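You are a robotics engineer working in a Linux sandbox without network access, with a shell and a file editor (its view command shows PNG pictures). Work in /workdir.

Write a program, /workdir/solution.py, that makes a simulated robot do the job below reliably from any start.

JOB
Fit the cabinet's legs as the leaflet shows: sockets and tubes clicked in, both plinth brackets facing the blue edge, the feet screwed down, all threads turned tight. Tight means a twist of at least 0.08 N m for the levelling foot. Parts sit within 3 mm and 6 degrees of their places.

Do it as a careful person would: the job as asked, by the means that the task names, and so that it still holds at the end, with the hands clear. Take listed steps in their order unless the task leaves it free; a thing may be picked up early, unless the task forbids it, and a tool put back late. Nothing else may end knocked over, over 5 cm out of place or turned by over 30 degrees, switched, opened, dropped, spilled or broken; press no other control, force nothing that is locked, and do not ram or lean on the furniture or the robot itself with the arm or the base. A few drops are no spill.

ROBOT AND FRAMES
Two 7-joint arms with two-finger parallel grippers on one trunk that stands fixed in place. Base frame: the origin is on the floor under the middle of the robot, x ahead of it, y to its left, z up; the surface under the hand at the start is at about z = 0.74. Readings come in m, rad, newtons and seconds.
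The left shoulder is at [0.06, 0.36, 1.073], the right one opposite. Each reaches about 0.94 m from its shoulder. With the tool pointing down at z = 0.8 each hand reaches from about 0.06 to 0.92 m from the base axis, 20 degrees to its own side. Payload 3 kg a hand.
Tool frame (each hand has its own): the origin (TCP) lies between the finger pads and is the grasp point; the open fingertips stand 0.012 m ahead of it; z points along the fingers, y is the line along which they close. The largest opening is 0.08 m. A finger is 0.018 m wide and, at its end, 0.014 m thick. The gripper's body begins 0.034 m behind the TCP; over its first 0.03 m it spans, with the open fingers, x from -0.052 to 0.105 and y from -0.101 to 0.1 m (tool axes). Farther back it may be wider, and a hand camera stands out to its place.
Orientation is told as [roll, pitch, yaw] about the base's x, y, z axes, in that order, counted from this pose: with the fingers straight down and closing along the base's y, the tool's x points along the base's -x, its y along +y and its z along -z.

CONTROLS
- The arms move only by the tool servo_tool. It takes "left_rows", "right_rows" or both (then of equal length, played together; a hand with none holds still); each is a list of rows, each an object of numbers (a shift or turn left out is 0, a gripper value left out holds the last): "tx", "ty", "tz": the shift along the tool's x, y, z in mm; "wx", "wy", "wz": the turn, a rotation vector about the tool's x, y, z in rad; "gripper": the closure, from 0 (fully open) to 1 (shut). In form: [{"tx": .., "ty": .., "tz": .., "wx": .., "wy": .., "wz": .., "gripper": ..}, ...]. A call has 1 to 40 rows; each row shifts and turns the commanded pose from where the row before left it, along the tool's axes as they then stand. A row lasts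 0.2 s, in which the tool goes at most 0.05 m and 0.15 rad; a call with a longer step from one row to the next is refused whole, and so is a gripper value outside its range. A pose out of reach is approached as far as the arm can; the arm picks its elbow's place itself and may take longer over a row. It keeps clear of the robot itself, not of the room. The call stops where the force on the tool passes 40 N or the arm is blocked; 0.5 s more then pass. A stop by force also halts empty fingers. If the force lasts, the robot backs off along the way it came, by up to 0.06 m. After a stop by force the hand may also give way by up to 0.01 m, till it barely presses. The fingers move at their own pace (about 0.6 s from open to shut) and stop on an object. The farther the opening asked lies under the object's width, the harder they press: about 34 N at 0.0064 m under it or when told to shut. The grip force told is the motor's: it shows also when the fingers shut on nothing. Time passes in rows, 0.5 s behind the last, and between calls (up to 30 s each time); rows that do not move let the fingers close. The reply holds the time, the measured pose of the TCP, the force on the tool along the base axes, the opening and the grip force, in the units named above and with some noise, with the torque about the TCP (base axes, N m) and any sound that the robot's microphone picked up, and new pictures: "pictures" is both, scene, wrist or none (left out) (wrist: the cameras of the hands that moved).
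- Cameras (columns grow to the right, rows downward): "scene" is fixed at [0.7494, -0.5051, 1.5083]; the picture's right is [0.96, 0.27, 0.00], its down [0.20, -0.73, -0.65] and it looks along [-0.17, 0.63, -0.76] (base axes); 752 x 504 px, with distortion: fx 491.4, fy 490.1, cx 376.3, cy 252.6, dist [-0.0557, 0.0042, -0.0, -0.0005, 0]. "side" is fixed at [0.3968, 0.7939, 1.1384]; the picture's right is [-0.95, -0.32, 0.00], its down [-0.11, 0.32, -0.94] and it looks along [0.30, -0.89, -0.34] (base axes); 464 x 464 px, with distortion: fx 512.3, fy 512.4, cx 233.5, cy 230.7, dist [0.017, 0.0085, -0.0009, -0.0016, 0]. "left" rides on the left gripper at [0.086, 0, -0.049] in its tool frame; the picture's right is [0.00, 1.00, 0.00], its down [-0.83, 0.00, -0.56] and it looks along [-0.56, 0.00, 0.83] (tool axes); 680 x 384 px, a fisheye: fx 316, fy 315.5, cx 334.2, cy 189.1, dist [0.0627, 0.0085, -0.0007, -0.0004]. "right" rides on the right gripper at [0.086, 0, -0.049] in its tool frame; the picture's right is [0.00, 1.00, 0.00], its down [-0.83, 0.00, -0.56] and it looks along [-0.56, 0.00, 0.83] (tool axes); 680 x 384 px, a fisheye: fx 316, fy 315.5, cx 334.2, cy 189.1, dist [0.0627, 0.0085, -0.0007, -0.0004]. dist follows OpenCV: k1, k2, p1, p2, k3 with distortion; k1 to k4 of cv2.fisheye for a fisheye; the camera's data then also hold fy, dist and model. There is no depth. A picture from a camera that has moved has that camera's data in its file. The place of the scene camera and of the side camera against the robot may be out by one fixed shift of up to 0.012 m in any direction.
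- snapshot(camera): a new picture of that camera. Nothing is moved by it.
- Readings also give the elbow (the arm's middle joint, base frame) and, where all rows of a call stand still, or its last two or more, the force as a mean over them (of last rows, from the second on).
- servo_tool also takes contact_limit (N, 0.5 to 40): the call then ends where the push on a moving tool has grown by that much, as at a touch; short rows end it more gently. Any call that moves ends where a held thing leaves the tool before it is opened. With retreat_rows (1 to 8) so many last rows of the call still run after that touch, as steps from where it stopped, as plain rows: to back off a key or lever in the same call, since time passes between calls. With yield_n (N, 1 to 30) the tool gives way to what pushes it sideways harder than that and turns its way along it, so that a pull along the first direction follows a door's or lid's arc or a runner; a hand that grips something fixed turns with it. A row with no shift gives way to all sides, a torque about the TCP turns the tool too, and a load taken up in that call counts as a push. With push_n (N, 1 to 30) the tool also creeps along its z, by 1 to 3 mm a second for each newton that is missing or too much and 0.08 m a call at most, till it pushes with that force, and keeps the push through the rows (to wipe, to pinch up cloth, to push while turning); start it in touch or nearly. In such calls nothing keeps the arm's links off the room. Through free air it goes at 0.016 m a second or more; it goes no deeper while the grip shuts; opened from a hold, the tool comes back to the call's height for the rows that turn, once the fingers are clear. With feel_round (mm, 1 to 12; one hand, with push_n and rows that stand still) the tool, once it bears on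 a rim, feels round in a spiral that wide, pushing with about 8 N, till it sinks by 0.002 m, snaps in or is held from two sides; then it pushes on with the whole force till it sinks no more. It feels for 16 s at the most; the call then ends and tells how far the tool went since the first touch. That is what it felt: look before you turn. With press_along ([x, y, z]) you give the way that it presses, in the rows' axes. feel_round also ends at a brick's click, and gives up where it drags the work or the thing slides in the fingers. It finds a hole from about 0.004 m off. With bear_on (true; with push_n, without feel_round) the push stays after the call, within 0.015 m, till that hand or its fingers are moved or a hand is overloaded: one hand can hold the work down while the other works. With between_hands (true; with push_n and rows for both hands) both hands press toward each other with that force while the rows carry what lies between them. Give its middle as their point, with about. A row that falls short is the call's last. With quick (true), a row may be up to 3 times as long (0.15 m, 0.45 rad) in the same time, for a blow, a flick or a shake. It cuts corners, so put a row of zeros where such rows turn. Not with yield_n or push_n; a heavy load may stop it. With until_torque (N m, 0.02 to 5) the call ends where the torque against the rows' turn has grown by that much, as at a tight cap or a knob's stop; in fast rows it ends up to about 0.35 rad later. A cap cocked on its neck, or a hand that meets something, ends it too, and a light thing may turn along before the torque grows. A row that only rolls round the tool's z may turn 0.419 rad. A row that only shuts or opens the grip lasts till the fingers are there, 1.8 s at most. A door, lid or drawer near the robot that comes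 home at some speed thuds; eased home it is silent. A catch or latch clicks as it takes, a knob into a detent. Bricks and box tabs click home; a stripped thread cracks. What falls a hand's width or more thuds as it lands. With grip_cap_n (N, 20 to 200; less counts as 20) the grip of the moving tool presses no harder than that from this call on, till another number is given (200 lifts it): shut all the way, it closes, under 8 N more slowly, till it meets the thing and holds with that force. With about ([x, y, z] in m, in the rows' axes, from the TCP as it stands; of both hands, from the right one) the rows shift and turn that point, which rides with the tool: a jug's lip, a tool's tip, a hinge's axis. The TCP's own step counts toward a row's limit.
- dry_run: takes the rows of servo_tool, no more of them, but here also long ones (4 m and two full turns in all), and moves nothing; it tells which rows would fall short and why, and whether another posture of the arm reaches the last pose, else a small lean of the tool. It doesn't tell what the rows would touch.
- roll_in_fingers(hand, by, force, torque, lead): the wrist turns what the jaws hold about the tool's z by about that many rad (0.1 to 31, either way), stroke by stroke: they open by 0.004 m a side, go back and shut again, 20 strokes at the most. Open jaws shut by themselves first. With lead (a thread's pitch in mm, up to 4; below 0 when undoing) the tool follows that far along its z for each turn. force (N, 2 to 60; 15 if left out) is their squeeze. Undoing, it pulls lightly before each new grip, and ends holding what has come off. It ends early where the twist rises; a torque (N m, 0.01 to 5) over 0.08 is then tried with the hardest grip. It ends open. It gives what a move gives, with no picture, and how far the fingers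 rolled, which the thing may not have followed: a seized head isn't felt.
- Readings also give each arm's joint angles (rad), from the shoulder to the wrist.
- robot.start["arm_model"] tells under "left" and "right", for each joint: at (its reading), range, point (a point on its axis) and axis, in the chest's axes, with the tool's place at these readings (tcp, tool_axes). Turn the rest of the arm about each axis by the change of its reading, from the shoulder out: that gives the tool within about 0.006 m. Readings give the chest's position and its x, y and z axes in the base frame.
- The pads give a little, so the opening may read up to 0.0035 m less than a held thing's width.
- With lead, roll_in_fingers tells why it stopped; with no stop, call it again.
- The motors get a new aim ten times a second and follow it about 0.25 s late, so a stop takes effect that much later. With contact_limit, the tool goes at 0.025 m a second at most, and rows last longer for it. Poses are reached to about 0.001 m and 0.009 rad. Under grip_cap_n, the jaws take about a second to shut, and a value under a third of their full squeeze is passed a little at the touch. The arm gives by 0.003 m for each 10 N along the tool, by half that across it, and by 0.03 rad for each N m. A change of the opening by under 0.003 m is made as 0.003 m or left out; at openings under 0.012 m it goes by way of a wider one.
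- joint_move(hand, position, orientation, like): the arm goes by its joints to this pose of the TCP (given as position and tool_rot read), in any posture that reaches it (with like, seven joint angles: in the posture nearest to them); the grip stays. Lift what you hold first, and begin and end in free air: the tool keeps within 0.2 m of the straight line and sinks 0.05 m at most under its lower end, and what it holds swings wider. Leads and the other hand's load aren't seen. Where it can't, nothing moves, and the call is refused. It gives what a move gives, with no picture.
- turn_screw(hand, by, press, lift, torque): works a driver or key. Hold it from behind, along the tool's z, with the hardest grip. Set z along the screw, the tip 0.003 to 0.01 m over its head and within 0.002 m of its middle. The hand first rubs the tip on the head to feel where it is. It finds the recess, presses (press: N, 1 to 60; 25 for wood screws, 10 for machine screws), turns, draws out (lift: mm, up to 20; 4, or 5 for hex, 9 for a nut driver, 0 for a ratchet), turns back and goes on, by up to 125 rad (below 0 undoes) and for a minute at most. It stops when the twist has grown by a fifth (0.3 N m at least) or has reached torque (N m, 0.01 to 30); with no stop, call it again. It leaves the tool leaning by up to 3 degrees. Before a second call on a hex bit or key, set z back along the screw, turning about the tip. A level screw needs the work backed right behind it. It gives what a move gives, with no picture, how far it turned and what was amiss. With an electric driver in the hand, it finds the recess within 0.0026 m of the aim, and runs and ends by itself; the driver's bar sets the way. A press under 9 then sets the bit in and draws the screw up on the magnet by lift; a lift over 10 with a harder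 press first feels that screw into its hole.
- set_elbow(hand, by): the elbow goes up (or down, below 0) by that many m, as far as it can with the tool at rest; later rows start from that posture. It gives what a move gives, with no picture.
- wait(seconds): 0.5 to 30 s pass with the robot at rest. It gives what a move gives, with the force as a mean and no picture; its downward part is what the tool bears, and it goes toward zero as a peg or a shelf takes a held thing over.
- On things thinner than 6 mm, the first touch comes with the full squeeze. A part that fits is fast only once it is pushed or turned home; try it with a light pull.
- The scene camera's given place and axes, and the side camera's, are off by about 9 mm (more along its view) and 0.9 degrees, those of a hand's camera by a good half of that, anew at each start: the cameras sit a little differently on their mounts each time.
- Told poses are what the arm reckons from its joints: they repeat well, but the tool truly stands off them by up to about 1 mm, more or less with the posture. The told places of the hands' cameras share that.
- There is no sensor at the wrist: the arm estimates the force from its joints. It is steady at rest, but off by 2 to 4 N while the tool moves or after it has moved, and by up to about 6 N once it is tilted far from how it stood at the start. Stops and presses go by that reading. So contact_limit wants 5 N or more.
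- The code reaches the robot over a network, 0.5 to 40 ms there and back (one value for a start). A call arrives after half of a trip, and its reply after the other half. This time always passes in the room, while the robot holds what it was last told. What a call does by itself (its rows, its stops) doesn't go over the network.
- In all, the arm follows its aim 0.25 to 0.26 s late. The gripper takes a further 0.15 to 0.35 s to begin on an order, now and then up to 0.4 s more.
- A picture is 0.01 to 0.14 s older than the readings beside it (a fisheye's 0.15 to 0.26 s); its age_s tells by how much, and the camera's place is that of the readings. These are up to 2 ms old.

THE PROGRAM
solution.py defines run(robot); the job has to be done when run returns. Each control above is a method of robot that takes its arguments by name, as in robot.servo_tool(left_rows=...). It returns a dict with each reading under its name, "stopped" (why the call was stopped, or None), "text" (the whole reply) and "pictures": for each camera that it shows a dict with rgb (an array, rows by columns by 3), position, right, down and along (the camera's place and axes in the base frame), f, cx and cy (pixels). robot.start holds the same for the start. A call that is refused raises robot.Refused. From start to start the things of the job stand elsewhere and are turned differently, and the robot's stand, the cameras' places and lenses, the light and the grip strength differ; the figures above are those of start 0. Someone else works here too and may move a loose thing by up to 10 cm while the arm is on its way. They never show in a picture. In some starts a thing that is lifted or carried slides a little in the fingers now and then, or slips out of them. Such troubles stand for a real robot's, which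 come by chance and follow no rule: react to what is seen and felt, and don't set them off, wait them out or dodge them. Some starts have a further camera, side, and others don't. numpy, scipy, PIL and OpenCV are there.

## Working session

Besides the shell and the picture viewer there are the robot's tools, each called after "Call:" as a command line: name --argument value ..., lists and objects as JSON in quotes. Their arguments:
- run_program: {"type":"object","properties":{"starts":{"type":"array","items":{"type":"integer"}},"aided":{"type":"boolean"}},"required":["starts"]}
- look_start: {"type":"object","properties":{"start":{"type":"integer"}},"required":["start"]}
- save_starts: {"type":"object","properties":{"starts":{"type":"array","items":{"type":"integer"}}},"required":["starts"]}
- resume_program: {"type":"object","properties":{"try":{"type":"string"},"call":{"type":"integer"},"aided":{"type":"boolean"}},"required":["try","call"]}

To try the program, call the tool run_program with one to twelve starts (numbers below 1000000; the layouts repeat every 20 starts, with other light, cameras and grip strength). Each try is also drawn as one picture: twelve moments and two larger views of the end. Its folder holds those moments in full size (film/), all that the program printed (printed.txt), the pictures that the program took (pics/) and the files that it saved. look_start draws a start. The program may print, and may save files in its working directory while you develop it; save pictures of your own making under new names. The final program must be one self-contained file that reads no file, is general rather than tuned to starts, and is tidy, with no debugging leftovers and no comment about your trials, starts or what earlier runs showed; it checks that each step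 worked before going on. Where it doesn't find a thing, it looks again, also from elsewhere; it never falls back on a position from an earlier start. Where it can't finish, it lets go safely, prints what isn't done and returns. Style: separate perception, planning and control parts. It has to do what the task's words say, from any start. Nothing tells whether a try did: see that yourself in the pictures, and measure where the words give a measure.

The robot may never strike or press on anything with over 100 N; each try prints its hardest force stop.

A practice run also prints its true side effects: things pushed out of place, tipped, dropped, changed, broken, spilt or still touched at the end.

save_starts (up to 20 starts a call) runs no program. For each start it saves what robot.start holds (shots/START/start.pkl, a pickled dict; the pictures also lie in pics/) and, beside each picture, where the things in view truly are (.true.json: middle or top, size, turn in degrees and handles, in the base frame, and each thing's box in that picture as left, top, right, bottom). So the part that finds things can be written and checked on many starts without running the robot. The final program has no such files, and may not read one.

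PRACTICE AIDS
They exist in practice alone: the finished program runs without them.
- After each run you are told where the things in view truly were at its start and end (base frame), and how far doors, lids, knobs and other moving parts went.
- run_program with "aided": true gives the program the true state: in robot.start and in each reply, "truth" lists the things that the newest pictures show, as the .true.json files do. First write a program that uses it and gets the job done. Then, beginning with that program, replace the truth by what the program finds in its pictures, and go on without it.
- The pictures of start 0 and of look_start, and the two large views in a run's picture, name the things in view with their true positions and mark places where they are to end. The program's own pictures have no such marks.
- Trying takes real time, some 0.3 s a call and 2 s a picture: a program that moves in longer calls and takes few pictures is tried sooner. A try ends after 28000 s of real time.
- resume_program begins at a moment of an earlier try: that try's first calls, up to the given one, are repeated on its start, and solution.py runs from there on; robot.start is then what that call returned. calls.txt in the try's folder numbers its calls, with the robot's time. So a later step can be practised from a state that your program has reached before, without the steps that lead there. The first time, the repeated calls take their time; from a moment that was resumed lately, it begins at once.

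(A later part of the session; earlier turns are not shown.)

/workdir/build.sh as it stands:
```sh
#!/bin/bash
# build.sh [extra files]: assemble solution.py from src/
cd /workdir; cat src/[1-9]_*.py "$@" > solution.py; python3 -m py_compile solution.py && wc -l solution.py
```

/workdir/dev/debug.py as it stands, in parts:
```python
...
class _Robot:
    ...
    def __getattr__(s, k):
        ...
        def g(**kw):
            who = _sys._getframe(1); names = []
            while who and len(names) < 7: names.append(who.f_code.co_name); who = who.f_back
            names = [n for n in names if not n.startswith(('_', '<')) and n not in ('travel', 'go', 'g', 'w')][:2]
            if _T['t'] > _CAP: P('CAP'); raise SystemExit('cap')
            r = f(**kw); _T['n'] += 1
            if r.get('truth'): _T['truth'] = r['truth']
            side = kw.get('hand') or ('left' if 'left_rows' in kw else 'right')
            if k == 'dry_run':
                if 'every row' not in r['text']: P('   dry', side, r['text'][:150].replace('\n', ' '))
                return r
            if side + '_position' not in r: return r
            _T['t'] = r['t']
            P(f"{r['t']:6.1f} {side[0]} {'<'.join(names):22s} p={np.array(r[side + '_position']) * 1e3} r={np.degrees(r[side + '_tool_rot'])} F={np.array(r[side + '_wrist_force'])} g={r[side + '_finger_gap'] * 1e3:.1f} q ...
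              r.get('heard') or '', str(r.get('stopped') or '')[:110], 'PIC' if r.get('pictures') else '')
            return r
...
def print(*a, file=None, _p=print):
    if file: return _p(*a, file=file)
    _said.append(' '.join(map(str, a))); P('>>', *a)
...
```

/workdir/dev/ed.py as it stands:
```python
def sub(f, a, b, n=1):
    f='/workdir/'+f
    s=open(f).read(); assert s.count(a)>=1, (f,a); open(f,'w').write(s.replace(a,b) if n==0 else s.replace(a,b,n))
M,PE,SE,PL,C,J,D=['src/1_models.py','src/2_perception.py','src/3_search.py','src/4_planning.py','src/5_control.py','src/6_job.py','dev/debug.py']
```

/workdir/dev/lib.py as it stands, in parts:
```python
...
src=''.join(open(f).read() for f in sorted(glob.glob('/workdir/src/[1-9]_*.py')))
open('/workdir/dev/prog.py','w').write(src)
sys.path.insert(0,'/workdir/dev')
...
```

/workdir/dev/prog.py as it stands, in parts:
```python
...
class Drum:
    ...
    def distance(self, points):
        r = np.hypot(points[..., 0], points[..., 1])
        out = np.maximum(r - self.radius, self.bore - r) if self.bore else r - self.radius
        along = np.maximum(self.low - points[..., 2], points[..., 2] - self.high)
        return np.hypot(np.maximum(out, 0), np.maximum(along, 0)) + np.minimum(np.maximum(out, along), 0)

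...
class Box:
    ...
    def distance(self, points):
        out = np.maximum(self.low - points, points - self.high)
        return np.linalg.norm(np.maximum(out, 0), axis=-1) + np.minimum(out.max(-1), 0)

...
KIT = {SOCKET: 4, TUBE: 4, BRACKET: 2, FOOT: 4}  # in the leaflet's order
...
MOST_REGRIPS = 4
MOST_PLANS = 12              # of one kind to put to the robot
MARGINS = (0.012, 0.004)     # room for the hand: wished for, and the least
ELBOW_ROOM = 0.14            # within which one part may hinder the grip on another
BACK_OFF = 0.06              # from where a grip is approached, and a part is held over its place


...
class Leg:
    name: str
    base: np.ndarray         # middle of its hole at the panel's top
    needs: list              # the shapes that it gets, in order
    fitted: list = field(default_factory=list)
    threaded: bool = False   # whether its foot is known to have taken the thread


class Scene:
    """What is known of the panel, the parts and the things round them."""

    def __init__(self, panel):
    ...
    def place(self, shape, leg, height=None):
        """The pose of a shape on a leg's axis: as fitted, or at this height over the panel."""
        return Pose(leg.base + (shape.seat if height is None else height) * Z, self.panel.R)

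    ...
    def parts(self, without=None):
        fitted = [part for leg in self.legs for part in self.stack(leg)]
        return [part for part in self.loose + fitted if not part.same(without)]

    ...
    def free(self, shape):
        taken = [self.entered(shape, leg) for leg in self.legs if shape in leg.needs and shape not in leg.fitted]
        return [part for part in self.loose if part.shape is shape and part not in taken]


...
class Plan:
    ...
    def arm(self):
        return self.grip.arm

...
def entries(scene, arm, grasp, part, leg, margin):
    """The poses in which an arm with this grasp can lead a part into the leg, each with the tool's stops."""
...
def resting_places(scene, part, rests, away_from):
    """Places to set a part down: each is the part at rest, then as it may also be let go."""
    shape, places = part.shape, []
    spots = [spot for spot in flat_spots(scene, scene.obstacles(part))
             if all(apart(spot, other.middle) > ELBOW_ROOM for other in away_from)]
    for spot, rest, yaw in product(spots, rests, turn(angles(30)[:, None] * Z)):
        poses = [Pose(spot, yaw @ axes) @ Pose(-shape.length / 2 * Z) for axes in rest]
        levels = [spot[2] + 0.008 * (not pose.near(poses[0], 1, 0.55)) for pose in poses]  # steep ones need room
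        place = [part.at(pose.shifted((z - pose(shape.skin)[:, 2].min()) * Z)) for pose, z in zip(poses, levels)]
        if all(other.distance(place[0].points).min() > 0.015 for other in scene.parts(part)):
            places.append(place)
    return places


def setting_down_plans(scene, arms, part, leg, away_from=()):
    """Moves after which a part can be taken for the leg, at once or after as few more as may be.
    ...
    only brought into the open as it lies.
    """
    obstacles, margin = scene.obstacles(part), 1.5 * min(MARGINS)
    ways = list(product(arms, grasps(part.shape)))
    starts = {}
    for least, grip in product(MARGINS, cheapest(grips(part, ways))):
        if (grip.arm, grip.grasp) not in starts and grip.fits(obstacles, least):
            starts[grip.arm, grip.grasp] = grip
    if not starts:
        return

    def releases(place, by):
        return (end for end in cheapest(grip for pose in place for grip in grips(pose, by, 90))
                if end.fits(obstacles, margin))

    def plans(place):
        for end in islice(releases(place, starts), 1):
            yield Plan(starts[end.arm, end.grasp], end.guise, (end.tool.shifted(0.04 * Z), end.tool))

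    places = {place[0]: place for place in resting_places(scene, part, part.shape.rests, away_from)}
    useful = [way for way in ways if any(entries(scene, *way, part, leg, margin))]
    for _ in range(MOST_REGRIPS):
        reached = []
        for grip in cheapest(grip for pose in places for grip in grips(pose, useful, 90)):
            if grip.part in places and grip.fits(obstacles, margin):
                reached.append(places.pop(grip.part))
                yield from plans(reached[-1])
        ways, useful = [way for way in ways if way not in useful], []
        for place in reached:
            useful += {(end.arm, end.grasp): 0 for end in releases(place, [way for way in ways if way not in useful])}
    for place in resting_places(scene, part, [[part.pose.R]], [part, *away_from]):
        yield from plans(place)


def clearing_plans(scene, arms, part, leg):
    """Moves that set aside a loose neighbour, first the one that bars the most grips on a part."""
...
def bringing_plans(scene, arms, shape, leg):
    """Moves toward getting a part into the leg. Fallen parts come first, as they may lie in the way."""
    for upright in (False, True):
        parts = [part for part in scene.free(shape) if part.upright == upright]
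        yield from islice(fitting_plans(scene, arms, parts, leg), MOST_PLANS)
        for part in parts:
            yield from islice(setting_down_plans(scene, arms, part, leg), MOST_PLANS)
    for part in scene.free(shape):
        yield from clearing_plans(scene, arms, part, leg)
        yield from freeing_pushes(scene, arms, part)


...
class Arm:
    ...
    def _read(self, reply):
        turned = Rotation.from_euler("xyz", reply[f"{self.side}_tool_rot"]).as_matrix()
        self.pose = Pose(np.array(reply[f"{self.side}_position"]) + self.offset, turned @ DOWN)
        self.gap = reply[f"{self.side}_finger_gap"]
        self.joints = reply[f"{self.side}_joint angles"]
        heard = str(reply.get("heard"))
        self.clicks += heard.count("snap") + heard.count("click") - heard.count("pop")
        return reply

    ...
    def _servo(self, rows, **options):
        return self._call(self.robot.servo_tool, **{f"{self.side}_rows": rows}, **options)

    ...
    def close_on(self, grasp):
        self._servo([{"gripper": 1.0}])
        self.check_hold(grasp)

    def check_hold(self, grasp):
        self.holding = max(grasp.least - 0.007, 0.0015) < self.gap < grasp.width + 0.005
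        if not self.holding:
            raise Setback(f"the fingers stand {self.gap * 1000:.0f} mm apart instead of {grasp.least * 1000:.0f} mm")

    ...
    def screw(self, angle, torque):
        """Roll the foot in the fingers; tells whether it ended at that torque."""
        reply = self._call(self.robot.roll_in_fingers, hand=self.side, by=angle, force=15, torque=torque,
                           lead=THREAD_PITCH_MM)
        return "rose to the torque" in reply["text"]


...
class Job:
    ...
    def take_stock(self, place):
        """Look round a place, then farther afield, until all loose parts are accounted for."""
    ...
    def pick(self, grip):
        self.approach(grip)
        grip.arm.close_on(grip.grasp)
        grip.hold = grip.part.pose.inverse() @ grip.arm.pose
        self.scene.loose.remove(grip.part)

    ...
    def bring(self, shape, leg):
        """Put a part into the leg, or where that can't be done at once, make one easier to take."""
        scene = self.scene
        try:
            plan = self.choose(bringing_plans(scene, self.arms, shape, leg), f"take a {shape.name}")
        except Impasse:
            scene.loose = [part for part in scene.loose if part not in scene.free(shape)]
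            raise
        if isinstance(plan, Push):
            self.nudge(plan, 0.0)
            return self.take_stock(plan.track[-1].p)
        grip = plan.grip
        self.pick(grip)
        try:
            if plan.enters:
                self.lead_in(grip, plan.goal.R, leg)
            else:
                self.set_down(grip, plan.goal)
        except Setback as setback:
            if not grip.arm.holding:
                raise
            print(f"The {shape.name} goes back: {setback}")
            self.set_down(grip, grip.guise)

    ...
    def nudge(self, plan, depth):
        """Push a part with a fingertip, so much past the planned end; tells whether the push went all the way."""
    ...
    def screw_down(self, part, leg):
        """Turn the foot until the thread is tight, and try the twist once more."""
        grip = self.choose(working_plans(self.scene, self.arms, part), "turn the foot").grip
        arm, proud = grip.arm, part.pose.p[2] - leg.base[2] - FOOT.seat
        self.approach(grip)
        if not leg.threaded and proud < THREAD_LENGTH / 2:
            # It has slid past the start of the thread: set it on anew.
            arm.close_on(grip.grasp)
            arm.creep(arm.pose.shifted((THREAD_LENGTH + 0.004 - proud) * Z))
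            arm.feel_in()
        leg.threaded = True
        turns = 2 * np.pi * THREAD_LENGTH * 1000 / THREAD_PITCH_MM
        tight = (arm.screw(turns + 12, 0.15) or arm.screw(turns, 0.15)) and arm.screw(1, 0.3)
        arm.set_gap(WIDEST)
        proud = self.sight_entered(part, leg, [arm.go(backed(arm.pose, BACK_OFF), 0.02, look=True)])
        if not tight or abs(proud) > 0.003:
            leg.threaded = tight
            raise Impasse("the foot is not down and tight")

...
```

```bash
cd /workdir; cp -r src src_025; cat > /tmp/e1.py <<'EOF'
import sys; sys.path.insert(0,'/workdir/dev')
from ed import *
sub(PL, '''ELBOW_ROOM = 0.14            # within which one part may hinder the grip on another
''', '''ELBOW_ROOM = 0.14            # within which one part may hinder the grip on another
LEG_ROOM = 0.055             # round a leg's axis, in which a loose part is in the way
''')
sub(PL, '''    threaded: bool = False   # whether its foot is known to have taken the thread

''', '''    threaded: bool = False   # whether its foot is known to have taken the thread

    def hindered_by(self, part):
        return np.hypot(*(part.points - self.base)[:, :2].T).min() < LEG_ROOM

''')
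sub(PL, '''        if all(other.distance(place[0].points).min() > 0.015 for other in scene.parts(part)):
            places.append(place)
''', '''        if (not any(leg.hindered_by(place[0]) for leg in scene.legs)
                and all(other.distance(place[0].points).min() > 0.015 for other in scene.parts(part))):
            places.append(place)
''')
sub(PL, '''    if not starts:
        return

    def releases''', '''    useful = [way for way in ways if starts and any(entries(scene, *way, part, leg, margin))]
    if not useful:
        return

    def releases''')
sub(PL, '''    useful = [way for way in ways if any(entries(scene, *way, part, leg, margin))]
    for _ in range(MOST_REGRIPS):''', '''    for _ in range(MOST_REGRIPS):''')
sub(PL, '''            useful += {(end.arm, end.grasp): 0 for end in releases(place, [way for way in ways if way not in useful])}
''', '''            ends = releases(place, [way for way in ways if way not in useful])
            useful.extend(dict.fromkeys((end.arm, end.grasp) for end in ends))
''')
sub(PL, '''    for part in scene.free(shape):
        yield from clearing_plans(scene, arms, part, leg)
''', '''    for part in [part for other in KIT if other is not shape for part in scene.free(other) if leg.hindered_by(part)]:
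        yield from islice(setting_down_plans(scene, arms, part, leg), MOST_PLANS)
    for part in scene.free(shape):
        yield from clearing_plans(scene, arms, part, leg)
''')
sub(C, '''        self.gap = reply[f"{self.side}_finger_gap"]
''', '''        self.gap, self.squeeze = reply[f"{self.side}_finger_gap"], reply[f"{self.side}_finger_force"]
''')
sub(C, '''        self._servo([{"gripper": 1.0}])
        self.check_hold(grasp)
''', '''        """Shut the fingers, once more where a stop by force has halted them."""
        for _ in range(3):
            if not self._servo([{"gripper": 1.0}])["stopped"]:
                break
        self.check_hold(grasp)
''')
sub(J, '''        tight = (arm.screw(turns + 12, 0.15) or arm.screw(turns, 0.15)) and arm.screw(1, 0.3)
''', '''        tight = (any(arm.screw(angle, 0.15) for angle in (turns + 12, turns, turns))
                 and any(arm.screw(1, 0.3) for _ in range(2)))
''')
sub(J, '''        if isinstance(plan, Push):
            self.nudge(plan, 0.0)
            return self.take_stock(plan.track[-1].p)
        grip = plan.grip
        self.pick(grip)
''', '''        if isinstance(plan, Push):
            self.nudge(plan, 0.0)
            self.take_stock(plan.track[-1].p)
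        else:
            self.transfer(plan, leg)

    def transfer(self, plan, leg):
        """Pick a part up and take it to the plan's goal; failing that, put it back."""
        grip = plan.grip
        self.pick(grip)
''')
sub(J, '''print(f"The {shape.name} goes back: {setback}")''', '''print(f"The {grip.part.shape.name} goes back: {setback}")''')
sub(D, '''g={r[side + '_finger_gap'] * 1e3:.1f} q=''', '''g={r[side + '_finger_gap'] * 1e3:.1f}/{r[side + '_finger_force']:.0f} q=''')
EOF
python3 /tmp/e1.py; ./build.sh dev/debug.py; grep -rh "finger_force" runs/00*/printed.txt 2>/dev/null | sort | uniq -c | sort -rn | head -8; cat dev/mc.py | head -50
```

```text
2042 solution.py
      1 right_finger_force: 0.1
      1 left_finger_force: 0.0
      1 dict_keys(['stopped', 'text', 't', 'left_position', 'left_tool_rot', 'left_wrist_force', 'left_moment', 'left_finger_gap', 'left_finger_force', 'left_joint angles', 'left_elbow', 'right_position', 'right_tool_rot', 'right_wrist_force', 'right_moment', 'right_finger_gap', 'right_finger_force', 'right_joint angles', 'right_elbow', "right joints allow a turn about the tool's z of", 'chest position', 'chest axes', 'truth', 'pictures'])
from lib import *
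import prog
def rests(shape):
    """stable orientations from the convex hull"""
    from scipy.spatial import ConvexHull
    pts=np.vstack([s.skin(0.004) for s in shape.solids]); H=ConvexHull(pts)
    com={'socket':(0,0,.022),'tube':(0,0,.05),'bracket':(.009,0,.0095),'foot':(0,0,.054)}[shape.name]
    return H,np.array(com)
_H={}
def settle(shape,R):
    if shape not in _H: _H[shape]=rests(shape)
    H,com=_H[shape]; V=H.points[H.vertices]-com
    d=-R[2]; h=lambda d:(V@d).max(); rng=np.random.default_rng(0)
    for st in [.04]*60+[.01]*20+[.003]*10:
        c=unit(d+st*unit(rng.normal(size=(24,3)))); hs=(V@c.T).max(0)
        if hs.min()<h(d)-1e-6: d=c[hs.argmin()]
    return swing(R@d,-Z)@R
def drop(sc,shape,xy,R):
    R=settle(shape,R); p=Part(shape,Pose(np.r_[xy,.85]-R@(shape.length/2*Z),R))
    for _ in range(40):
        d=min(f.distance(p.points).min() for f in sc.furniture)
        if d<.0002: break
        p.pose=p.pose.shifted(-d*Z)
    return p
def stage(shape,rng):
    sc,arms=fakescene(); order=list(KIT); k=order.index(shape)
    for s in order[:k]:
        sc.loose=[p for p in sc.loose if p.shape is not s]
        for l in sc.legs:
            if s in l.needs: l.fitted.append(s)
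    legs=[l for l in sc.legs if shape in l.needs]; rng.shuffle(legs)
    own=[p for p in sc.loose if p.shape is shape]; rng.shuffle(own)
    for l in legs[1:]: l.fitted.append(shape)
    sc.loose=[p for p in sc.loose if p.shape is not shape]
    return sc,arms,legs[0],own[0]
def trial(shape,seed,verbose=False):
    rng=np.random.default_rng(seed); sc,arms,leg,home=stage(shape,rng)
    while True:
        s=rng.random()**2; xy=(1-s)*home.pose.p[:2]+s*leg.base[:2]+rng.normal(size=2)*.035
        if not(.5<xy[0]<.82 and -.29<xy[1]<.39): continue
        p=drop(sc,shape,xy,Rotation.random(random_state=rng.integers(1e9)).as_matrix())
        if (p.pose.tilt>.1 or shape is BRACKET) and p.pose.p[2]<.85 and all(o.distance(p.points).min()>.001 for o in sc.parts()) and sc.furniture[4].distance(p.points).min()>.002: break
    sc.loose.append(p); story=[]; t=time.time()
    for k in range(6):
        story.append('%d@%d,%d'%(np.degrees(p.pose.tilt),*(p.middle[:2]*1e3)))
        pl=next(prog.fitting_plans(sc,arms,[p],leg),None)
        if pl: story.append('FIT %s lean %d skew %d'%(pl.grip.arm.side[0],np.degrees(lean(pl.grip.tool)),np.degrees(lean(pl.grip.hold)))); ok=True; break
        pl=next(prog.setting_down_plans(sc,arms,p,leg),None); ok=False
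        if not pl:
            G=grips(p,list(product(arms,grasps(shape)))); ob=sc.obstacles(p)
```

```bash
cd /workdir/dev; (OMP_NUM_THREADS=1 timeout 550 python3 mc2.py st 30 > /tmp/m1.txt 2>&1 &) ; sleep 3; OMP_NUM_THREADS=1 timeout 550 python3 mc2.py bf 30 > /tmp/m2.txt 2>&1; sleep 5; cut -c1-220 /tmp/m1.txt /tmp/m2.txt
```

```text
socket 0 leg 3 5@673,283,782 h1, CLEAR tube l w32 0>0 t0, FIT 3s
socket 5 leg 4 132@675,267,788 h58, CLEAR tube l w32 0>0 t0, set l w58 12>0 t119, set l w40 46>14 t45, FIT 4s
== socket 30 of 30 moves [ 9 15  5  1]
tube 3 leg 4 98@691,-128,781 h-17, CLEAR foot l w56 29>29 t59, set l w32 6>0 t75, FIT 4s
tube 29 leg 4 90@720,-134,773 h-166, CLEAR foot l w56 29>29 t59, set r w32 15>15 t105, FIT 4s
== tube 30 of 30 moves [ 2 26  2]
bracket 8 leg 2 87@672,-93,796 h50, NONE 0s
bracket 9 leg 1 168@706,-165,765 h-9, CLEAR foot l w56 29>29 t59, CLEAR foot l w56 29>29 t59, set r w41 11>11 t168, NONE 16s
bracket 21 leg 2 89@690,-86,800 h-139, PUSH [ 30. -52.] gap 0 lean 15, CLEAR foot l w56 29>29 t59, set r w41 1>4 t39, FIT 3s
bracket 28 leg 2 148@719,-127,772 h90, CLEAR foot l w56 29>29 t59, set r w41 1>1 t148, set l w6 11>0 t180, set r w41 26>39 t125, set r w41 0>0 t89, set l w41 29>19 t39, FIT 33s
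== bracket 28 of 30 moves [10 10  4  3  0  0  1]
foot 3 leg 4 62@595,-117,785 h6, PUSH [60.  0.] gap 0 lean 15, set l w56 5>0 t75, FIT 2s
foot 14 leg 1 74@558,17,796 h-56, PUSH [ 5. 30.] gap 80 lean 45, set l w56 0>0 t75, FIT 13s
foot 16 leg 2 77@586,-99,793 h-27, PUSH [60.  0.] gap 0 lean 29, set l w32 14>0 t75, FIT 5s
== foot 30 of 30 moves [11 16  3]
```

```bash
cd /workdir; ./build.sh dev/debug.py
```

```text
2042 solution.py
```

Call:
run_program --starts '[113,114,115,116,117,118,119,120,121,122,123,124]'

```text
start 113: the program ran to its end; ended at 1098 s after 312 calls; force stops 1, the hardest at 40 N; side effects: none; picture: runs/026_start113/film.png
truly, at the start (base frame, m): plinth bracket middle [0.788, 0.308, 0.77], turned -90.0 degrees; plinth bracket middle [0.788, -0.208, 0.77], turned -90.0 degrees; leg socket middle [0.54, 0.263, 0.783], turned -90.0 degrees; leg socket middle [0.63, 0.263, 0.783], turned -90.0 degrees; leg socket middle [0.54, 0.353, 0.783], turned -90.0 degrees; leg socket middle [0.63, 0.353, 0.783], turned -90.0 degrees; leg tube middle [0.715, 0.263, 0.808], turned -90.0 degrees; leg tube middle [0.715, 0.353, 0.808], turned -90.0 degrees; leg tube middle [0.715, -0.163, 0.808], turned -90.0 degrees; leg tube middle [0.715, -0.253, 0.808], turned -90.0 degrees; levelling foot middle [0.54, -0.163, 0.796], turned -90.0 degrees; levelling foot middle [0.63, -0.163, 0.796], turned -90.0 degrees; levelling foot middle [0.54, -0.253, 0.796], turned -90.0 degrees; levelling foot middle [0.63, -0.253, 0.796], turned -90.0 degrees; cabinet floor panel middle [0.665, 0.05, 0.767], turned -90.0 degrees; cabinet legs board middle [0.66, 0.05, 0.76], turned -90.0 degrees
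truly, at the end (base frame, m): plinth bracket middle [0.573, 0.151, 0.823], turned -93.0 degrees; plinth bracket middle [0.572, -0.05, 0.823], turned -90.0 degrees; leg socket middle [0.754, -0.05, 0.788], turned -92.0 degrees; leg socket middle [0.574, -0.05, 0.788], turned -150.0 degrees; leg socket middle [0.575, 0.15, 0.787], turned -90.0 degrees; leg socket middle [0.755, 0.15, 0.788], turned -103.0 degrees; leg tube middle [0.755, 0.15, 0.831], turned -90.0 degrees; leg tube middle [0.575, 0.15, 0.831], turned -90.0 degrees; leg tube middle [0.754, -0.05, 0.831], turned -89.0 degrees; leg tube middle [0.574, -0.05, 0.831], turned -87.0 degrees; levelling foot middle [0.755, 0.15, 0.885], turned -75.0 degrees; levelling foot middle [0.754, -0.05, 0.885], turned -73.0 degrees; levelling foot middle [0.574, -0.05, 0.885], turned -86.0 degrees; levelling foot middle [0.575, 0.15, 0.885], turned -86.0 degrees
0 setbacks; All four legs are fitted.

start 114: the program ran to its end; ended at 1202 s after 361 calls; force stops 0; side effects: none; picture: runs/026_start114/film.png
truly, at the start (base frame, m): plinth bracket middle [0.788, 0.308, 0.77], turned -90.0 degrees; plinth bracket middle [0.788, -0.208, 0.77], turned -90.0 degrees; leg socket middle [0.54, 0.263, 0.783], turned -90.0 degrees; leg socket middle [0.63, 0.263, 0.783], turned -90.0 degrees; leg socket middle [0.54, 0.353, 0.783], turned -90.0 degrees; leg socket middle [0.63, 0.353, 0.783], turned -90.0 degrees; leg tube middle [0.715, 0.263, 0.808], turned -90.0 degrees; leg tube middle [0.715, 0.353, 0.808], turned -90.0 degrees; leg tube middle [0.715, -0.163, 0.808], turned -90.0 degrees; leg tube middle [0.715, -0.253, 0.808], turned -90.0 degrees; levelling foot middle [0.54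, -0.163, 0.796], turned -90.0 degrees; levelling foot middle [0.63, -0.163, 0.796], turned -90.0 degrees; levelling foot middle [0.54, -0.253, 0.796], turned -90.0 degrees; levelling foot middle [0.63, -0.253, 0.796], turned -90.0 degrees; cabinet floor panel middle [0.665, 0.05, 0.767], turned -90.0 degrees; cabinet legs board middle [0.66, 0.05, 0.76], turned -90.0 degrees
truly, at the end (base frame, m): plinth bracket middle [0.574, 0.15, 0.823], turned -88.0 degrees; plinth bracket middle [0.573, -0.05, 0.823], turned -90.0 degrees; leg socket middle [0.755, -0.05, 0.787], turned -90.0 degrees; leg socket middle [0.575, -0.05, 0.788], turned -149.0 degrees; leg socket middle [0.575, 0.15, 0.788], turned -90.0 degrees; leg socket middle [0.755, 0.15, 0.788], turned -103.0 degrees; leg tube middle [0.755, 0.15, 0.831], turned -91.0 degrees; leg tube middle [0.575, 0.15, 0.831], turned -88.0 degrees; leg tube middle [0.755, -0.05, 0.831], turned -89.0 degrees; leg tube middle [0.575, -0.05, 0.831], turned -87.0 degrees; levelling foot middle [0.755, 0.15, 0.885], turned -73.0 degrees; levelling foot middle [0.755, -0.05, 0.885], turned -73.0 degrees; levelling foot middle [0.575, -0.05, 0.885], turned -86.0 degrees; levelling foot middle [0.575, 0.15, 0.885], turned 161.0 degrees
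1 setbacks; All four legs are fitted.

start 115: the program ran to its end; ended at 1084 s after 319 calls; force stops 1, the hardest at 40 N; side effects: none; picture: runs/026_start115/film.png
truly, at the start (base frame, m): plinth bracket middle [0.788, 0.308, 0.77], turned -90.0 degrees; plinth bracket middle [0.788, -0.208, 0.77], turned -90.0 degrees; leg socket middle [0.54, 0.263, 0.783], turned -90.0 degrees; leg socket middle [0.63, 0.263, 0.783], turned -90.0 degrees; leg socket middle [0.54, 0.353, 0.783], turned -90.0 degrees; leg socket middle [0.63, 0.353, 0.783], turned -90.0 degrees; leg tube middle [0.715, 0.263, 0.808], turned -90.0 degrees; leg tube middle [0.715, 0.353, 0.808], turned -90.0 degrees; leg tube middle [0.715, -0.163, 0.808], turned -90.0 degrees; leg tube middle [0.715, -0.253, 0.808], turned -90.0 degrees; levelling foot middle [0.54, -0.163, 0.796], turned -90.0 degrees; levelling foot middle [0.63, -0.163, 0.796], turned -90.0 degrees; levelling foot middle [0.54, -0.253, 0.796], turned -90.0 degrees; levelling foot middle [0.63, -0.253, 0.796], turned -90.0 degrees; cabinet floor panel middle [0.665, 0.05, 0.767], turned -90.0 degrees; cabinet legs board middle [0.66, 0.05, 0.76], turned -90.0 degrees
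truly, at the end (base frame, m): plinth bracket middle [0.574, 0.15, 0.823], turned -93.0 degrees; plinth bracket middle [0.573, -0.049, 0.823], turned -90.0 degrees; leg socket middle [0.755, -0.05, 0.788], turned -103.0 degrees; leg socket middle [0.574, -0.05, 0.788], turned -150.0 degrees; leg socket middle [0.575, 0.15, 0.788], turned -90.0 degrees; leg socket middle [0.755, 0.15, 0.788], turned -105.0 degrees; leg tube middle [0.755, 0.15, 0.831], turned -89.0 degrees; leg tube middle [0.575, 0.15, 0.831], turned -91.0 degrees; leg tube middle [0.755, -0.05, 0.831], turned -86.0 degrees; leg tube middle [0.575, -0.05, 0.831], turned -85.0 degrees; levelling foot middle [0.755, 0.15, 0.885], turned -73.0 degrees; levelling foot middle [0.755, -0.05, 0.885], turned -73.0 degrees; levelling foot middle [0.575, -0.05, 0.885], turned -88.0 degrees; levelling foot middle [0.575, 0.15, 0.885], turned -87.0 degrees
0 setbacks; All four legs are fitted.

start 116: the program ran to its end; ended at 1030 s after 303 calls; force stops 0; side effects: none; picture: runs/026_start116/film.png
truly, at the start (base frame, m): plinth bracket middle [0.788, 0.308, 0.77], turned -90.0 degrees; plinth bracket middle [0.788, -0.208, 0.77], turned -90.0 degrees; leg socket middle [0.54, 0.263, 0.783], turned -90.0 degrees; leg socket middle [0.63, 0.263, 0.783], turned -90.0 degrees; leg socket middle [0.54, 0.353, 0.783], turned -90.0 degrees; leg socket middle [0.63, 0.353, 0.783], turned -90.0 degrees; leg tube middle [0.715, 0.263, 0.808], turned -90.0 degrees; leg tube middle [0.715, 0.353, 0.808], turned -90.0 degrees; leg tube middle [0.715, -0.163, 0.808], turned -90.0 degrees; leg tube middle [0.715, -0.253, 0.808], turned -90.0 degrees; levelling foot middle [0.54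, -0.163, 0.796], turned -90.0 degrees; levelling foot middle [0.63, -0.163, 0.796], turned -90.0 degrees; levelling foot middle [0.54, -0.253, 0.796], turned -90.0 degrees; levelling foot middle [0.63, -0.253, 0.796], turned -90.0 degrees; cabinet floor panel middle [0.665, 0.05, 0.767], turned -90.0 degrees; cabinet legs board middle [0.66, 0.05, 0.76], turned -90.0 degrees
truly, at the end (base frame, m): plinth bracket middle [0.573, 0.15, 0.823], turned -93.0 degrees; plinth bracket middle [0.572, -0.049, 0.823], turned -91.0 degrees; leg socket middle [0.754, -0.05, 0.787], turned -90.0 degrees; leg socket middle [0.574, -0.05, 0.788], turned -150.0 degrees; leg socket middle [0.575, 0.15, 0.787], turned -90.0 degrees; leg socket middle [0.755, 0.15, 0.787], turned -105.0 degrees; leg tube middle [0.755, 0.15, 0.831], turned -91.0 degrees; leg tube middle [0.575, 0.15, 0.831], turned -91.0 degrees; leg tube middle [0.754, -0.05, 0.831], turned -90.0 degrees; leg tube middle [0.574, -0.05, 0.831], turned -90.0 degrees; levelling foot middle [0.755, 0.15, 0.885], turned -74.0 degrees; levelling foot middle [0.754, -0.05, 0.885], turned -74.0 degrees; levelling foot middle [0.574, -0.05, 0.885], turned -86.0 degrees; levelling foot middle [0.575, 0.15, 0.885], turned -87.0 degrees
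0 setbacks; All four legs are fitted.

start 117: the program ran to its end; ended at 1147 s after 336 calls; force stops 1, the hardest at 40 N; side effects: none; picture: runs/026_start117/film.png
truly, at the start (base frame, m): plinth bracket middle [0.788, 0.308, 0.77], turned -90.0 degrees; plinth bracket middle [0.788, -0.208, 0.77], turned -90.0 degrees; leg socket middle [0.54, 0.263, 0.783], turned -90.0 degrees; leg socket middle [0.63, 0.263, 0.783], turned -90.0 degrees; leg socket middle [0.54, 0.353, 0.783], turned -90.0 degrees; leg socket middle [0.63, 0.353, 0.783], turned -90.0 degrees; leg tube middle [0.715, 0.263, 0.808], turned -90.0 degrees; leg tube middle [0.715, 0.353, 0.808], turned -90.0 degrees; leg tube middle [0.715, -0.163, 0.808], turned -90.0 degrees; leg tube middle [0.715, -0.253, 0.808], turned -90.0 degrees; levelling foot middle [0.54, -0.163, 0.796], turned -90.0 degrees; levelling foot middle [0.63, -0.163, 0.796], turned -90.0 degrees; levelling foot middle [0.54, -0.253, 0.796], turned -90.0 degrees; levelling foot middle [0.63, -0.253, 0.796], turned -90.0 degrees; cabinet floor panel middle [0.665, 0.05, 0.767], turned -90.0 degrees; cabinet legs board middle [0.66, 0.05, 0.76], turned -90.0 degrees
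truly, at the end (base frame, m): plinth bracket middle [0.572, 0.15, 0.823], turned -90.0 degrees; plinth bracket middle [0.572, -0.05, 0.823], turned -90.0 degrees; leg socket middle [0.754, -0.05, 0.787], turned -89.0 degrees; leg socket middle [0.574, -0.05, 0.788], turned -149.0 degrees; leg socket middle [0.574, 0.15, 0.788], turned -90.0 degrees; leg socket middle [0.754, 0.15, 0.788], turned -104.0 degrees; leg tube middle [0.754, 0.15, 0.831], turned -89.0 degrees; leg tube middle [0.574, 0.15, 0.831], turned -89.0 degrees; leg tube middle [0.754, -0.05, 0.831], turned -89.0 degrees; leg tube middle [0.574, -0.05, 0.831], turned -85.0 degrees; levelling foot middle [0.754, 0.15, 0.885], turned -74.0 degrees; levelling foot middle [0.754, -0.05, 0.885], turned -72.0 degrees; levelling foot middle [0.574, -0.05, 0.885], turned -87.0 degrees; levelling foot middle [0.574, 0.15, 0.885], turned -86.0 degrees
0 setbacks; All four legs are fitted.

start 118: the program ran to its end; ended at 1132 s after 322 calls; force stops 1, the hardest at 40 N; side effects: none; picture: runs/026_start118/film.png
truly, at the start (base frame, m): plinth bracket middle [0.788, 0.308, 0.77], turned -90.0 degrees; plinth bracket middle [0.788, -0.208, 0.77], turned -90.0 degrees; leg socket middle [0.54, 0.263, 0.783], turned -90.0 degrees; leg socket middle [0.63, 0.263, 0.783], turned -90.0 degrees; leg socket middle [0.54, 0.353, 0.783], turned -90.0 degrees; leg socket middle [0.63, 0.353, 0.783], turned -90.0 degrees; leg tube middle [0.715, 0.263, 0.808], turned -90.0 degrees; leg tube middle [0.715, 0.353, 0.808], turned -90.0 degrees; leg tube middle [0.715, -0.163, 0.808], turned -90.0 degrees; leg tube middle [0.715, -0.253, 0.808], turned -90.0 degrees; levelling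 foot middle [0.54, -0.163, 0.796], turned -90.0 degrees; levelling foot middle [0.63, -0.163, 0.796], turned -90.0 degrees; levelling foot middle [0.54, -0.253, 0.796], turned -90.0 degrees; levelling foot middle [0.63, -0.253, 0.796], turned -90.0 degrees; cabinet floor panel middle [0.665, 0.05, 0.767], turned -90.0 degrees; cabinet legs board middle [0.66, 0.05, 0.76], turned -90.0 degrees
truly, at the end (base frame, m): plinth bracket middle [0.572, 0.15, 0.823], turned -90.0 degrees; plinth bracket middle [0.571, -0.05, 0.823], turned -90.0 degrees; leg socket middle [0.754, -0.05, 0.788], turned -90.0 degrees; leg socket middle [0.574, -0.05, 0.788], turned -150.0 degrees; leg socket middle [0.575, 0.15, 0.788], turned -90.0 degrees; leg socket middle [0.755, 0.15, 0.788], turned -103.0 degrees; leg tube middle [0.755, 0.15, 0.831], turned -92.0 degrees; leg tube middle [0.575, 0.15, 0.831], turned -91.0 degrees; leg tube middle [0.754, -0.05, 0.831], turned -90.0 degrees; leg tube middle [0.574, -0.05, 0.831], turned -86.0 degrees; levelling foot middle [0.755, 0.15, 0.885], turned -74.0 degrees; levelling foot middle [0.754, -0.05, 0.885], turned -73.0 degrees; levelling foot middle [0.574, -0.05, 0.885], turned -116.0 degrees; levelling foot middle [0.575, 0.15, 0.885], turned -86.0 degrees
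1 setbacks; All four legs are fitted.

start 119: the program ran to its end; ended at 1158 s after 335 calls; force stops 2, the hardest at 40 N; side effects: none; picture: runs/026_start119/film.png
truly, at the start (base frame, m): plinth bracket middle [0.788, 0.308, 0.77], turned -90.0 degrees; plinth bracket middle [0.788, -0.208, 0.77], turned -90.0 degrees; leg socket middle [0.54, 0.263, 0.783], turned -90.0 degrees; leg socket middle [0.63, 0.263, 0.783], turned -90.0 degrees; leg socket middle [0.54, 0.353, 0.783], turned -90.0 degrees; leg socket middle [0.63, 0.353, 0.783], turned -90.0 degrees; leg tube middle [0.715, 0.263, 0.808], turned -90.0 degrees; leg tube middle [0.715, 0.353, 0.808], turned -90.0 degrees; leg tube middle [0.715, -0.163, 0.808], turned -90.0 degrees; leg tube middle [0.715, -0.253, 0.808], turned -90.0 degrees; levelling foot middle [0.54, -0.163, 0.796], turned -90.0 degrees; levelling foot middle [0.63, -0.163, 0.796], turned -90.0 degrees; levelling foot middle [0.54, -0.253, 0.796], turned -90.0 degrees; levelling foot middle [0.63, -0.253, 0.796], turned -90.0 degrees; cabinet floor panel middle [0.665, 0.05, 0.767], turned -90.0 degrees; cabinet legs board middle [0.66, 0.05, 0.76], turned -90.0 degrees
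truly, at the end (base frame, m): plinth bracket middle [0.573, 0.149, 0.823], turned -88.0 degrees; plinth bracket middle [0.572, -0.05, 0.823], turned -91.0 degrees; leg socket middle [0.754, -0.05, 0.788], turned -89.0 degrees; leg socket middle [0.574, -0.05, 0.788], turned -149.0 degrees; leg socket middle [0.575, 0.15, 0.788], turned -90.0 degrees; leg socket middle [0.755, 0.15, 0.787], turned -105.0 degrees; leg tube middle [0.755, 0.15, 0.831], turned -90.0 degrees; leg tube middle [0.575, 0.15, 0.831], turned -88.0 degrees; leg tube middle [0.754, -0.05, 0.831], turned -90.0 degrees; leg tube middle [0.574, -0.05, 0.831], turned -86.0 degrees; levelling foot middle [0.755, 0.15, 0.885], turned -76.0 degrees; levelling foot middle [0.754, -0.05, 0.885], turned -73.0 degrees; levelling foot middle [0.574, -0.05, 0.885], turned -88.0 degrees; levelling foot middle [0.575, 0.15, 0.885], turned -88.0 degrees
1 setbacks; All four legs are fitted.

start 120: the program ran to its end; ended at 1135 s after 322 calls; force stops 2, the hardest at 40 N; side effects: none; picture: runs/026_start120/film.png
truly, at the start (base frame, m): plinth bracket middle [0.788, 0.308, 0.77], turned -90.0 degrees; plinth bracket middle [0.788, -0.208, 0.77], turned -90.0 degrees; leg socket middle [0.54, 0.263, 0.783], turned -90.0 degrees; leg socket middle [0.63, 0.263, 0.783], turned -90.0 degrees; leg socket middle [0.54, 0.353, 0.783], turned -90.0 degrees; leg socket middle [0.63, 0.353, 0.783], turned -90.0 degrees; leg tube middle [0.715, 0.263, 0.808], turned -90.0 degrees; leg tube middle [0.715, 0.353, 0.808], turned -90.0 degrees; leg tube middle [0.715, -0.163, 0.808], turned -90.0 degrees; leg tube middle [0.715, -0.253, 0.808], turned -90.0 degrees; levelling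 foot middle [0.54, -0.163, 0.796], turned -90.0 degrees; levelling foot middle [0.63, -0.163, 0.796], turned -90.0 degrees; levelling foot middle [0.54, -0.253, 0.796], turned -90.0 degrees; levelling foot middle [0.63, -0.253, 0.796], turned -90.0 degrees; cabinet floor panel middle [0.665, 0.05, 0.767], turned -90.0 degrees; cabinet legs board middle [0.66, 0.05, 0.76], turned -90.0 degrees
truly, at the end (base frame, m): plinth bracket middle [0.573, 0.15, 0.823], turned -92.0 degrees; plinth bracket middle [0.573, -0.049, 0.823], turned -89.0 degrees; leg socket middle [0.754, -0.05, 0.788], turned -91.0 degrees; leg socket middle [0.574, -0.05, 0.788], turned -150.0 degrees; leg socket middle [0.575, 0.15, 0.788], turned -90.0 degrees; leg socket middle [0.755, 0.15, 0.788], turned -105.0 degrees; leg tube middle [0.755, 0.15, 0.831], turned -90.0 degrees; leg tube middle [0.575, 0.15, 0.831], turned -90.0 degrees; leg tube middle [0.754, -0.05, 0.831], turned -89.0 degrees; leg tube middle [0.574, -0.05, 0.831], turned -87.0 degrees; levelling foot middle [0.755, 0.15, 0.885], turned -72.0 degrees; levelling foot middle [0.754, -0.05, 0.885], turned -73.0 degrees; levelling foot middle [0.574, -0.05, 0.885], turned -87.0 degrees; levelling foot middle [0.575, 0.15, 0.885], turned -86.0 degrees
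0 setbacks; All four legs are fitted.

start 121: the program ran to its end; ended at 1066 s after 308 calls; force stops 0; side effects: none; picture: runs/026_start121/film.png
truly, at the start (base frame, m): plinth bracket middle [0.788, 0.308, 0.77], turned -90.0 degrees; plinth bracket middle [0.788, -0.208, 0.77], turned -90.0 degrees; leg socket middle [0.54, 0.263, 0.783], turned -90.0 degrees; leg socket middle [0.63, 0.263, 0.783], turned -90.0 degrees; leg socket middle [0.54, 0.353, 0.783], turned -90.0 degrees; leg socket middle [0.63, 0.353, 0.783], turned -90.0 degrees; leg tube middle [0.715, 0.263, 0.808], turned -90.0 degrees; leg tube middle [0.715, 0.353, 0.808], turned -90.0 degrees; leg tube middle [0.715, -0.163, 0.808], turned -90.0 degrees; leg tube middle [0.715, -0.253, 0.808], turned -90.0 degrees; levelling foot middle [0.54, -0.163, 0.796], turned -90.0 degrees; levelling foot middle [0.63, -0.163, 0.796], turned -90.0 degrees; levelling foot middle [0.54, -0.253, 0.796], turned -90.0 degrees; levelling foot middle [0.63, -0.253, 0.796], turned -90.0 degrees; cabinet floor panel middle [0.665, 0.05, 0.767], turned -90.0 degrees; cabinet legs board middle [0.66, 0.05, 0.76], turned -90.0 degrees
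truly, at the end (base frame, m): plinth bracket middle [0.574, 0.15, 0.823], turned -90.0 degrees; plinth bracket middle [0.573, -0.05, 0.823], turned -87.0 degrees; leg socket middle [0.755, -0.051, 0.788], turned -90.0 degrees; leg socket middle [0.574, -0.05, 0.788], turned -151.0 degrees; leg socket middle [0.576, 0.15, 0.788], turned -90.0 degrees; leg socket middle [0.756, 0.149, 0.787], turned -106.0 degrees; leg tube middle [0.756, 0.149, 0.831], turned -93.0 degrees; leg tube middle [0.576, 0.15, 0.831], turned -90.0 degrees; leg tube middle [0.755, -0.051, 0.831], turned -89.0 degrees; leg tube middle [0.575, -0.05, 0.831], turned -89.0 degrees; levelling foot middle [0.756, 0.149, 0.885], turned -79.0 degrees; levelling foot middle [0.755, -0.051, 0.885], turned -72.0 degrees; levelling foot middle [0.575, -0.05, 0.885], turned -83.0 degrees; levelling foot middle [0.576, 0.15, 0.885], turned -86.0 degrees
0 setbacks; All four legs are fitted.

start 122: the program ran to its end; ended at 1098 s after 305 calls; force stops 1, the hardest at 40 N; side effects: none; picture: runs/026_start122/film.png
truly, at the start (base frame, m): plinth bracket middle [0.788, 0.308, 0.77], turned -90.0 degrees; plinth bracket middle [0.788, -0.208, 0.77], turned -90.0 degrees; leg socket middle [0.54, 0.263, 0.783], turned -90.0 degrees; leg socket middle [0.63, 0.263, 0.783], turned -90.0 degrees; leg socket middle [0.54, 0.353, 0.783], turned -90.0 degrees; leg socket middle [0.63, 0.353, 0.783], turned -90.0 degrees; leg tube middle [0.715, 0.263, 0.808], turned -90.0 degrees; leg tube middle [0.715, 0.353, 0.808], turned -90.0 degrees; leg tube middle [0.715, -0.163, 0.808], turned -90.0 degrees; leg tube middle [0.715, -0.253, 0.808], turned -90.0 degrees; levelling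 foot middle [0.54, -0.163, 0.796], turned -90.0 degrees; levelling foot middle [0.63, -0.163, 0.796], turned -90.0 degrees; levelling foot middle [0.54, -0.253, 0.796], turned -90.0 degrees; levelling foot middle [0.63, -0.253, 0.796], turned -90.0 degrees; cabinet floor panel middle [0.665, 0.05, 0.767], turned -90.0 degrees; cabinet legs board middle [0.66, 0.05, 0.76], turned -90.0 degrees
truly, at the end (base frame, m): plinth bracket middle [0.572, 0.15, 0.823], turned -89.0 degrees; plinth bracket middle [0.572, -0.049, 0.823], turned -90.0 degrees; leg socket middle [0.754, -0.05, 0.788], turned -90.0 degrees; leg socket middle [0.574, -0.05, 0.788], turned -150.0 degrees; leg socket middle [0.575, 0.15, 0.788], turned -90.0 degrees; leg socket middle [0.755, 0.15, 0.788], turned -105.0 degrees; leg tube middle [0.755, 0.15, 0.831], turned -89.0 degrees; leg tube middle [0.575, 0.15, 0.831], turned -90.0 degrees; leg tube middle [0.754, -0.05, 0.831], turned -88.0 degrees; leg tube middle [0.574, -0.05, 0.831], turned -86.0 degrees; levelling foot middle [0.755, 0.15, 0.885], turned -75.0 degrees; levelling foot middle [0.754, -0.05, 0.885], turned -72.0 degrees; levelling foot middle [0.574, -0.05, 0.885], turned -86.0 degrees; levelling foot middle [0.575, 0.15, 0.885], turned -86.0 degrees
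0 setbacks; All four legs are fitted.

start 123: the program ran to its end; ended at 1067 s after 303 calls; force stops 1, the hardest at 40 N; side effects: none; picture: runs/026_start123/film.png
truly, at the start (base frame, m): plinth bracket middle [0.788, 0.308, 0.77], turned -90.0 degrees; plinth bracket middle [0.788, -0.208, 0.77], turned -90.0 degrees; leg socket middle [0.54, 0.263, 0.783], turned -90.0 degrees; leg socket middle [0.63, 0.263, 0.783], turned -90.0 degrees; leg socket middle [0.54, 0.353, 0.783], turned -90.0 degrees; leg socket middle [0.63, 0.353, 0.783], turned -90.0 degrees; leg tube middle [0.715, 0.263, 0.808], turned -90.0 degrees; leg tube middle [0.715, 0.353, 0.808], turned -90.0 degrees; leg tube middle [0.715, -0.163, 0.808], turned -90.0 degrees; leg tube middle [0.715, -0.253, 0.808], turned -90.0 degrees; levelling foot middle [0.54, -0.163, 0.796], turned -90.0 degrees; levelling foot middle [0.63, -0.163, 0.796], turned -90.0 degrees; levelling foot middle [0.54, -0.253, 0.796], turned -90.0 degrees; levelling foot middle [0.63, -0.253, 0.796], turned -90.0 degrees; cabinet floor panel middle [0.665, 0.05, 0.767], turned -90.0 degrees; cabinet legs board middle [0.66, 0.05, 0.76], turned -90.0 degrees
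truly, at the end (base frame, m): plinth bracket middle [0.573, 0.149, 0.823], turned -90.0 degrees; plinth bracket middle [0.572, -0.05, 0.823], turned -90.0 degrees; leg socket middle [0.754, -0.05, 0.787], turned -88.0 degrees; leg socket middle [0.574, -0.05, 0.787], turned -150.0 degrees; leg socket middle [0.575, 0.15, 0.788], turned -90.0 degrees; leg socket middle [0.755, 0.15, 0.788], turned -101.0 degrees; leg tube middle [0.755, 0.15, 0.831], turned -92.0 degrees; leg tube middle [0.575, 0.15, 0.831], turned -90.0 degrees; leg tube middle [0.754, -0.05, 0.831], turned -90.0 degrees; leg tube middle [0.574, -0.05, 0.831], turned -90.0 degrees; levelling foot middle [0.755, 0.15, 0.885], turned -75.0 degrees; levelling foot middle [0.754, -0.05, 0.885], turned -73.0 degrees; levelling foot middle [0.574, -0.05, 0.885], turned -88.0 degrees; levelling foot middle [0.575, 0.15, 0.885], turned -89.0 degrees
0 setbacks; All four legs are fitted.

start 124: the program ran to its end; ended at 1124 s after 322 calls; force stops 2, the hardest at 40 N; side effects: none; picture: runs/026_start124/film.png
truly, at the start (base frame, m): plinth bracket middle [0.788, 0.308, 0.77], turned -90.0 degrees; plinth bracket middle [0.788, -0.208, 0.77], turned -90.0 degrees; leg socket middle [0.54, 0.263, 0.783], turned -90.0 degrees; leg socket middle [0.63, 0.263, 0.783], turned -90.0 degrees; leg socket middle [0.54, 0.353, 0.783], turned -90.0 degrees; leg socket middle [0.63, 0.353, 0.783], turned -90.0 degrees; leg tube middle [0.715, 0.263, 0.808], turned -90.0 degrees; leg tube middle [0.715, 0.353, 0.808], turned -90.0 degrees; leg tube middle [0.715, -0.163, 0.808], turned -90.0 degrees; leg tube middle [0.715, -0.253, 0.808], turned -90.0 degrees; levelling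 foot middle [0.54, -0.163, 0.796], turned -90.0 degrees; levelling foot middle [0.63, -0.163, 0.796], turned -90.0 degrees; levelling foot middle [0.54, -0.253, 0.796], turned -90.0 degrees; levelling foot middle [0.63, -0.253, 0.796], turned -90.0 degrees; cabinet floor panel middle [0.665, 0.05, 0.767], turned -90.0 degrees; cabinet legs board middle [0.66, 0.05, 0.76], turned -90.0 degrees
truly, at the end (base frame, m): plinth bracket middle [0.573, 0.15, 0.823], turned -89.0 degrees; plinth bracket middle [0.572, -0.049, 0.823], turned -91.0 degrees; leg socket middle [0.754, -0.05, 0.788], turned -91.0 degrees; leg socket middle [0.574, -0.05, 0.788], turned -149.0 degrees; leg socket middle [0.575, 0.15, 0.788], turned -90.0 degrees; leg socket middle [0.755, 0.15, 0.788], turned -103.0 degrees; leg tube middle [0.755, 0.15, 0.831], turned -91.0 degrees; leg tube middle [0.575, 0.15, 0.831], turned -89.0 degrees; leg tube middle [0.754, -0.05, 0.831], turned -93.0 degrees; leg tube middle [0.574, -0.05, 0.831], turned -86.0 degrees; levelling foot middle [0.755, 0.15, 0.885], turned -73.0 degrees; levelling foot middle [0.754, -0.05, 0.885], turned -69.0 degrees; levelling foot middle [0.574, -0.05, 0.885], turned -85.0 degrees; levelling foot middle [0.575, 0.15, 0.885], turned -86.0 degrees
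0 setbacks; All four legs are fitted.
```

```bash
cd /workdir; for s in 113 114 115 116 117 118 119 120 121 122 123 124; do f=runs/026_start$s/log.txt; echo "--- $s torque-stops $(grep -c 'rose to the torque' $f) snaps $(grep -o -E 'snap|click ' $f | wc -l) pops $(grep -c ' pop' $f)"; grep -E "^>>|plan SET|plan nudge|False|owed [^0]" $f | grep -v "All four" | cut -c1-160; done; echo; echo "grip force after closing / after carry:"; grep -h -E "close_on<pick|move<carry" runs/026*/log.txt | grep -o -E "g=[0-9.]+/[0-9]+" | awk -F/ '{print $2}' | sort -n | uniq -c | tr '\n' ';'; echo; grep -h -E "set_gap|move<approach" runs/026*/log.txt | grep -o -E "g=[0-9.]+/-?[0-9]+" | awk -F/ '{print $2}' | sort -n | uniq -c | tr '\n' ';'
```

```text
--- 113 torque-stops 8 snaps 8 pops 0
--- 114 torque-stops 8 snaps 8 pops 0
>> foot on leg 2: the part slipped out of the fingers
  plan SET take a foot 7.1s left [ 582.4 -142.5  797. ] tilt 93 lean 15 skew 90 w 21 -> [525.6 329.9 799. ] tilt 90 lean 0
--- 115 torque-stops 8 snaps 8 pops 0
  plan nudge turn the bracket [ 3.9 -5.4  0. ] 2.7s left gap 0.0 lean 45 y.along -0.13
--- 116 torque-stops 8 snaps 8 pops 0
--- 117 torque-stops 8 snaps 8 pops 0
--- 118 torque-stops 8 snaps 8 pops 0
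>> bracket on leg 2: the bracket is not where it was
--- 119 torque-stops 8 snaps 8 pops 0
>> bracket on leg 2: the bracket is not where it was
  plan nudge turn the bracket [4.4 6.8 0. ] 3.9s right gap 0.0 lean 45 y.along -0.12
--- 120 torque-stops 8 snaps 8 pops 0
  plan nudge turn the bracket [ 4.  -5.7  0. ] 4.8s right gap 0.0 lean 55 y.along 0.19
--- 121 torque-stops 8 snaps 8 pops 0
--- 122 torque-stops 8 snaps 8 pops 0
--- 123 torque-stops 8 snaps 8 pops 0
--- 124 torque-stops 8 snaps 8 pops 0
  plan nudge turn the bracket [ 4.   5.8 -0. ] 3.4s right gap 0.0 lean 45 y.along -0.12

grip force after closing / after carry:
      1 29;      4 35;     23 36;      2 37;     27 38;      5 39;     56 40;     23 41;      6 42;     32 43;     54 44;     25 45;     26 46;     30 47;     25 48;      1 49;
    440 0;
```

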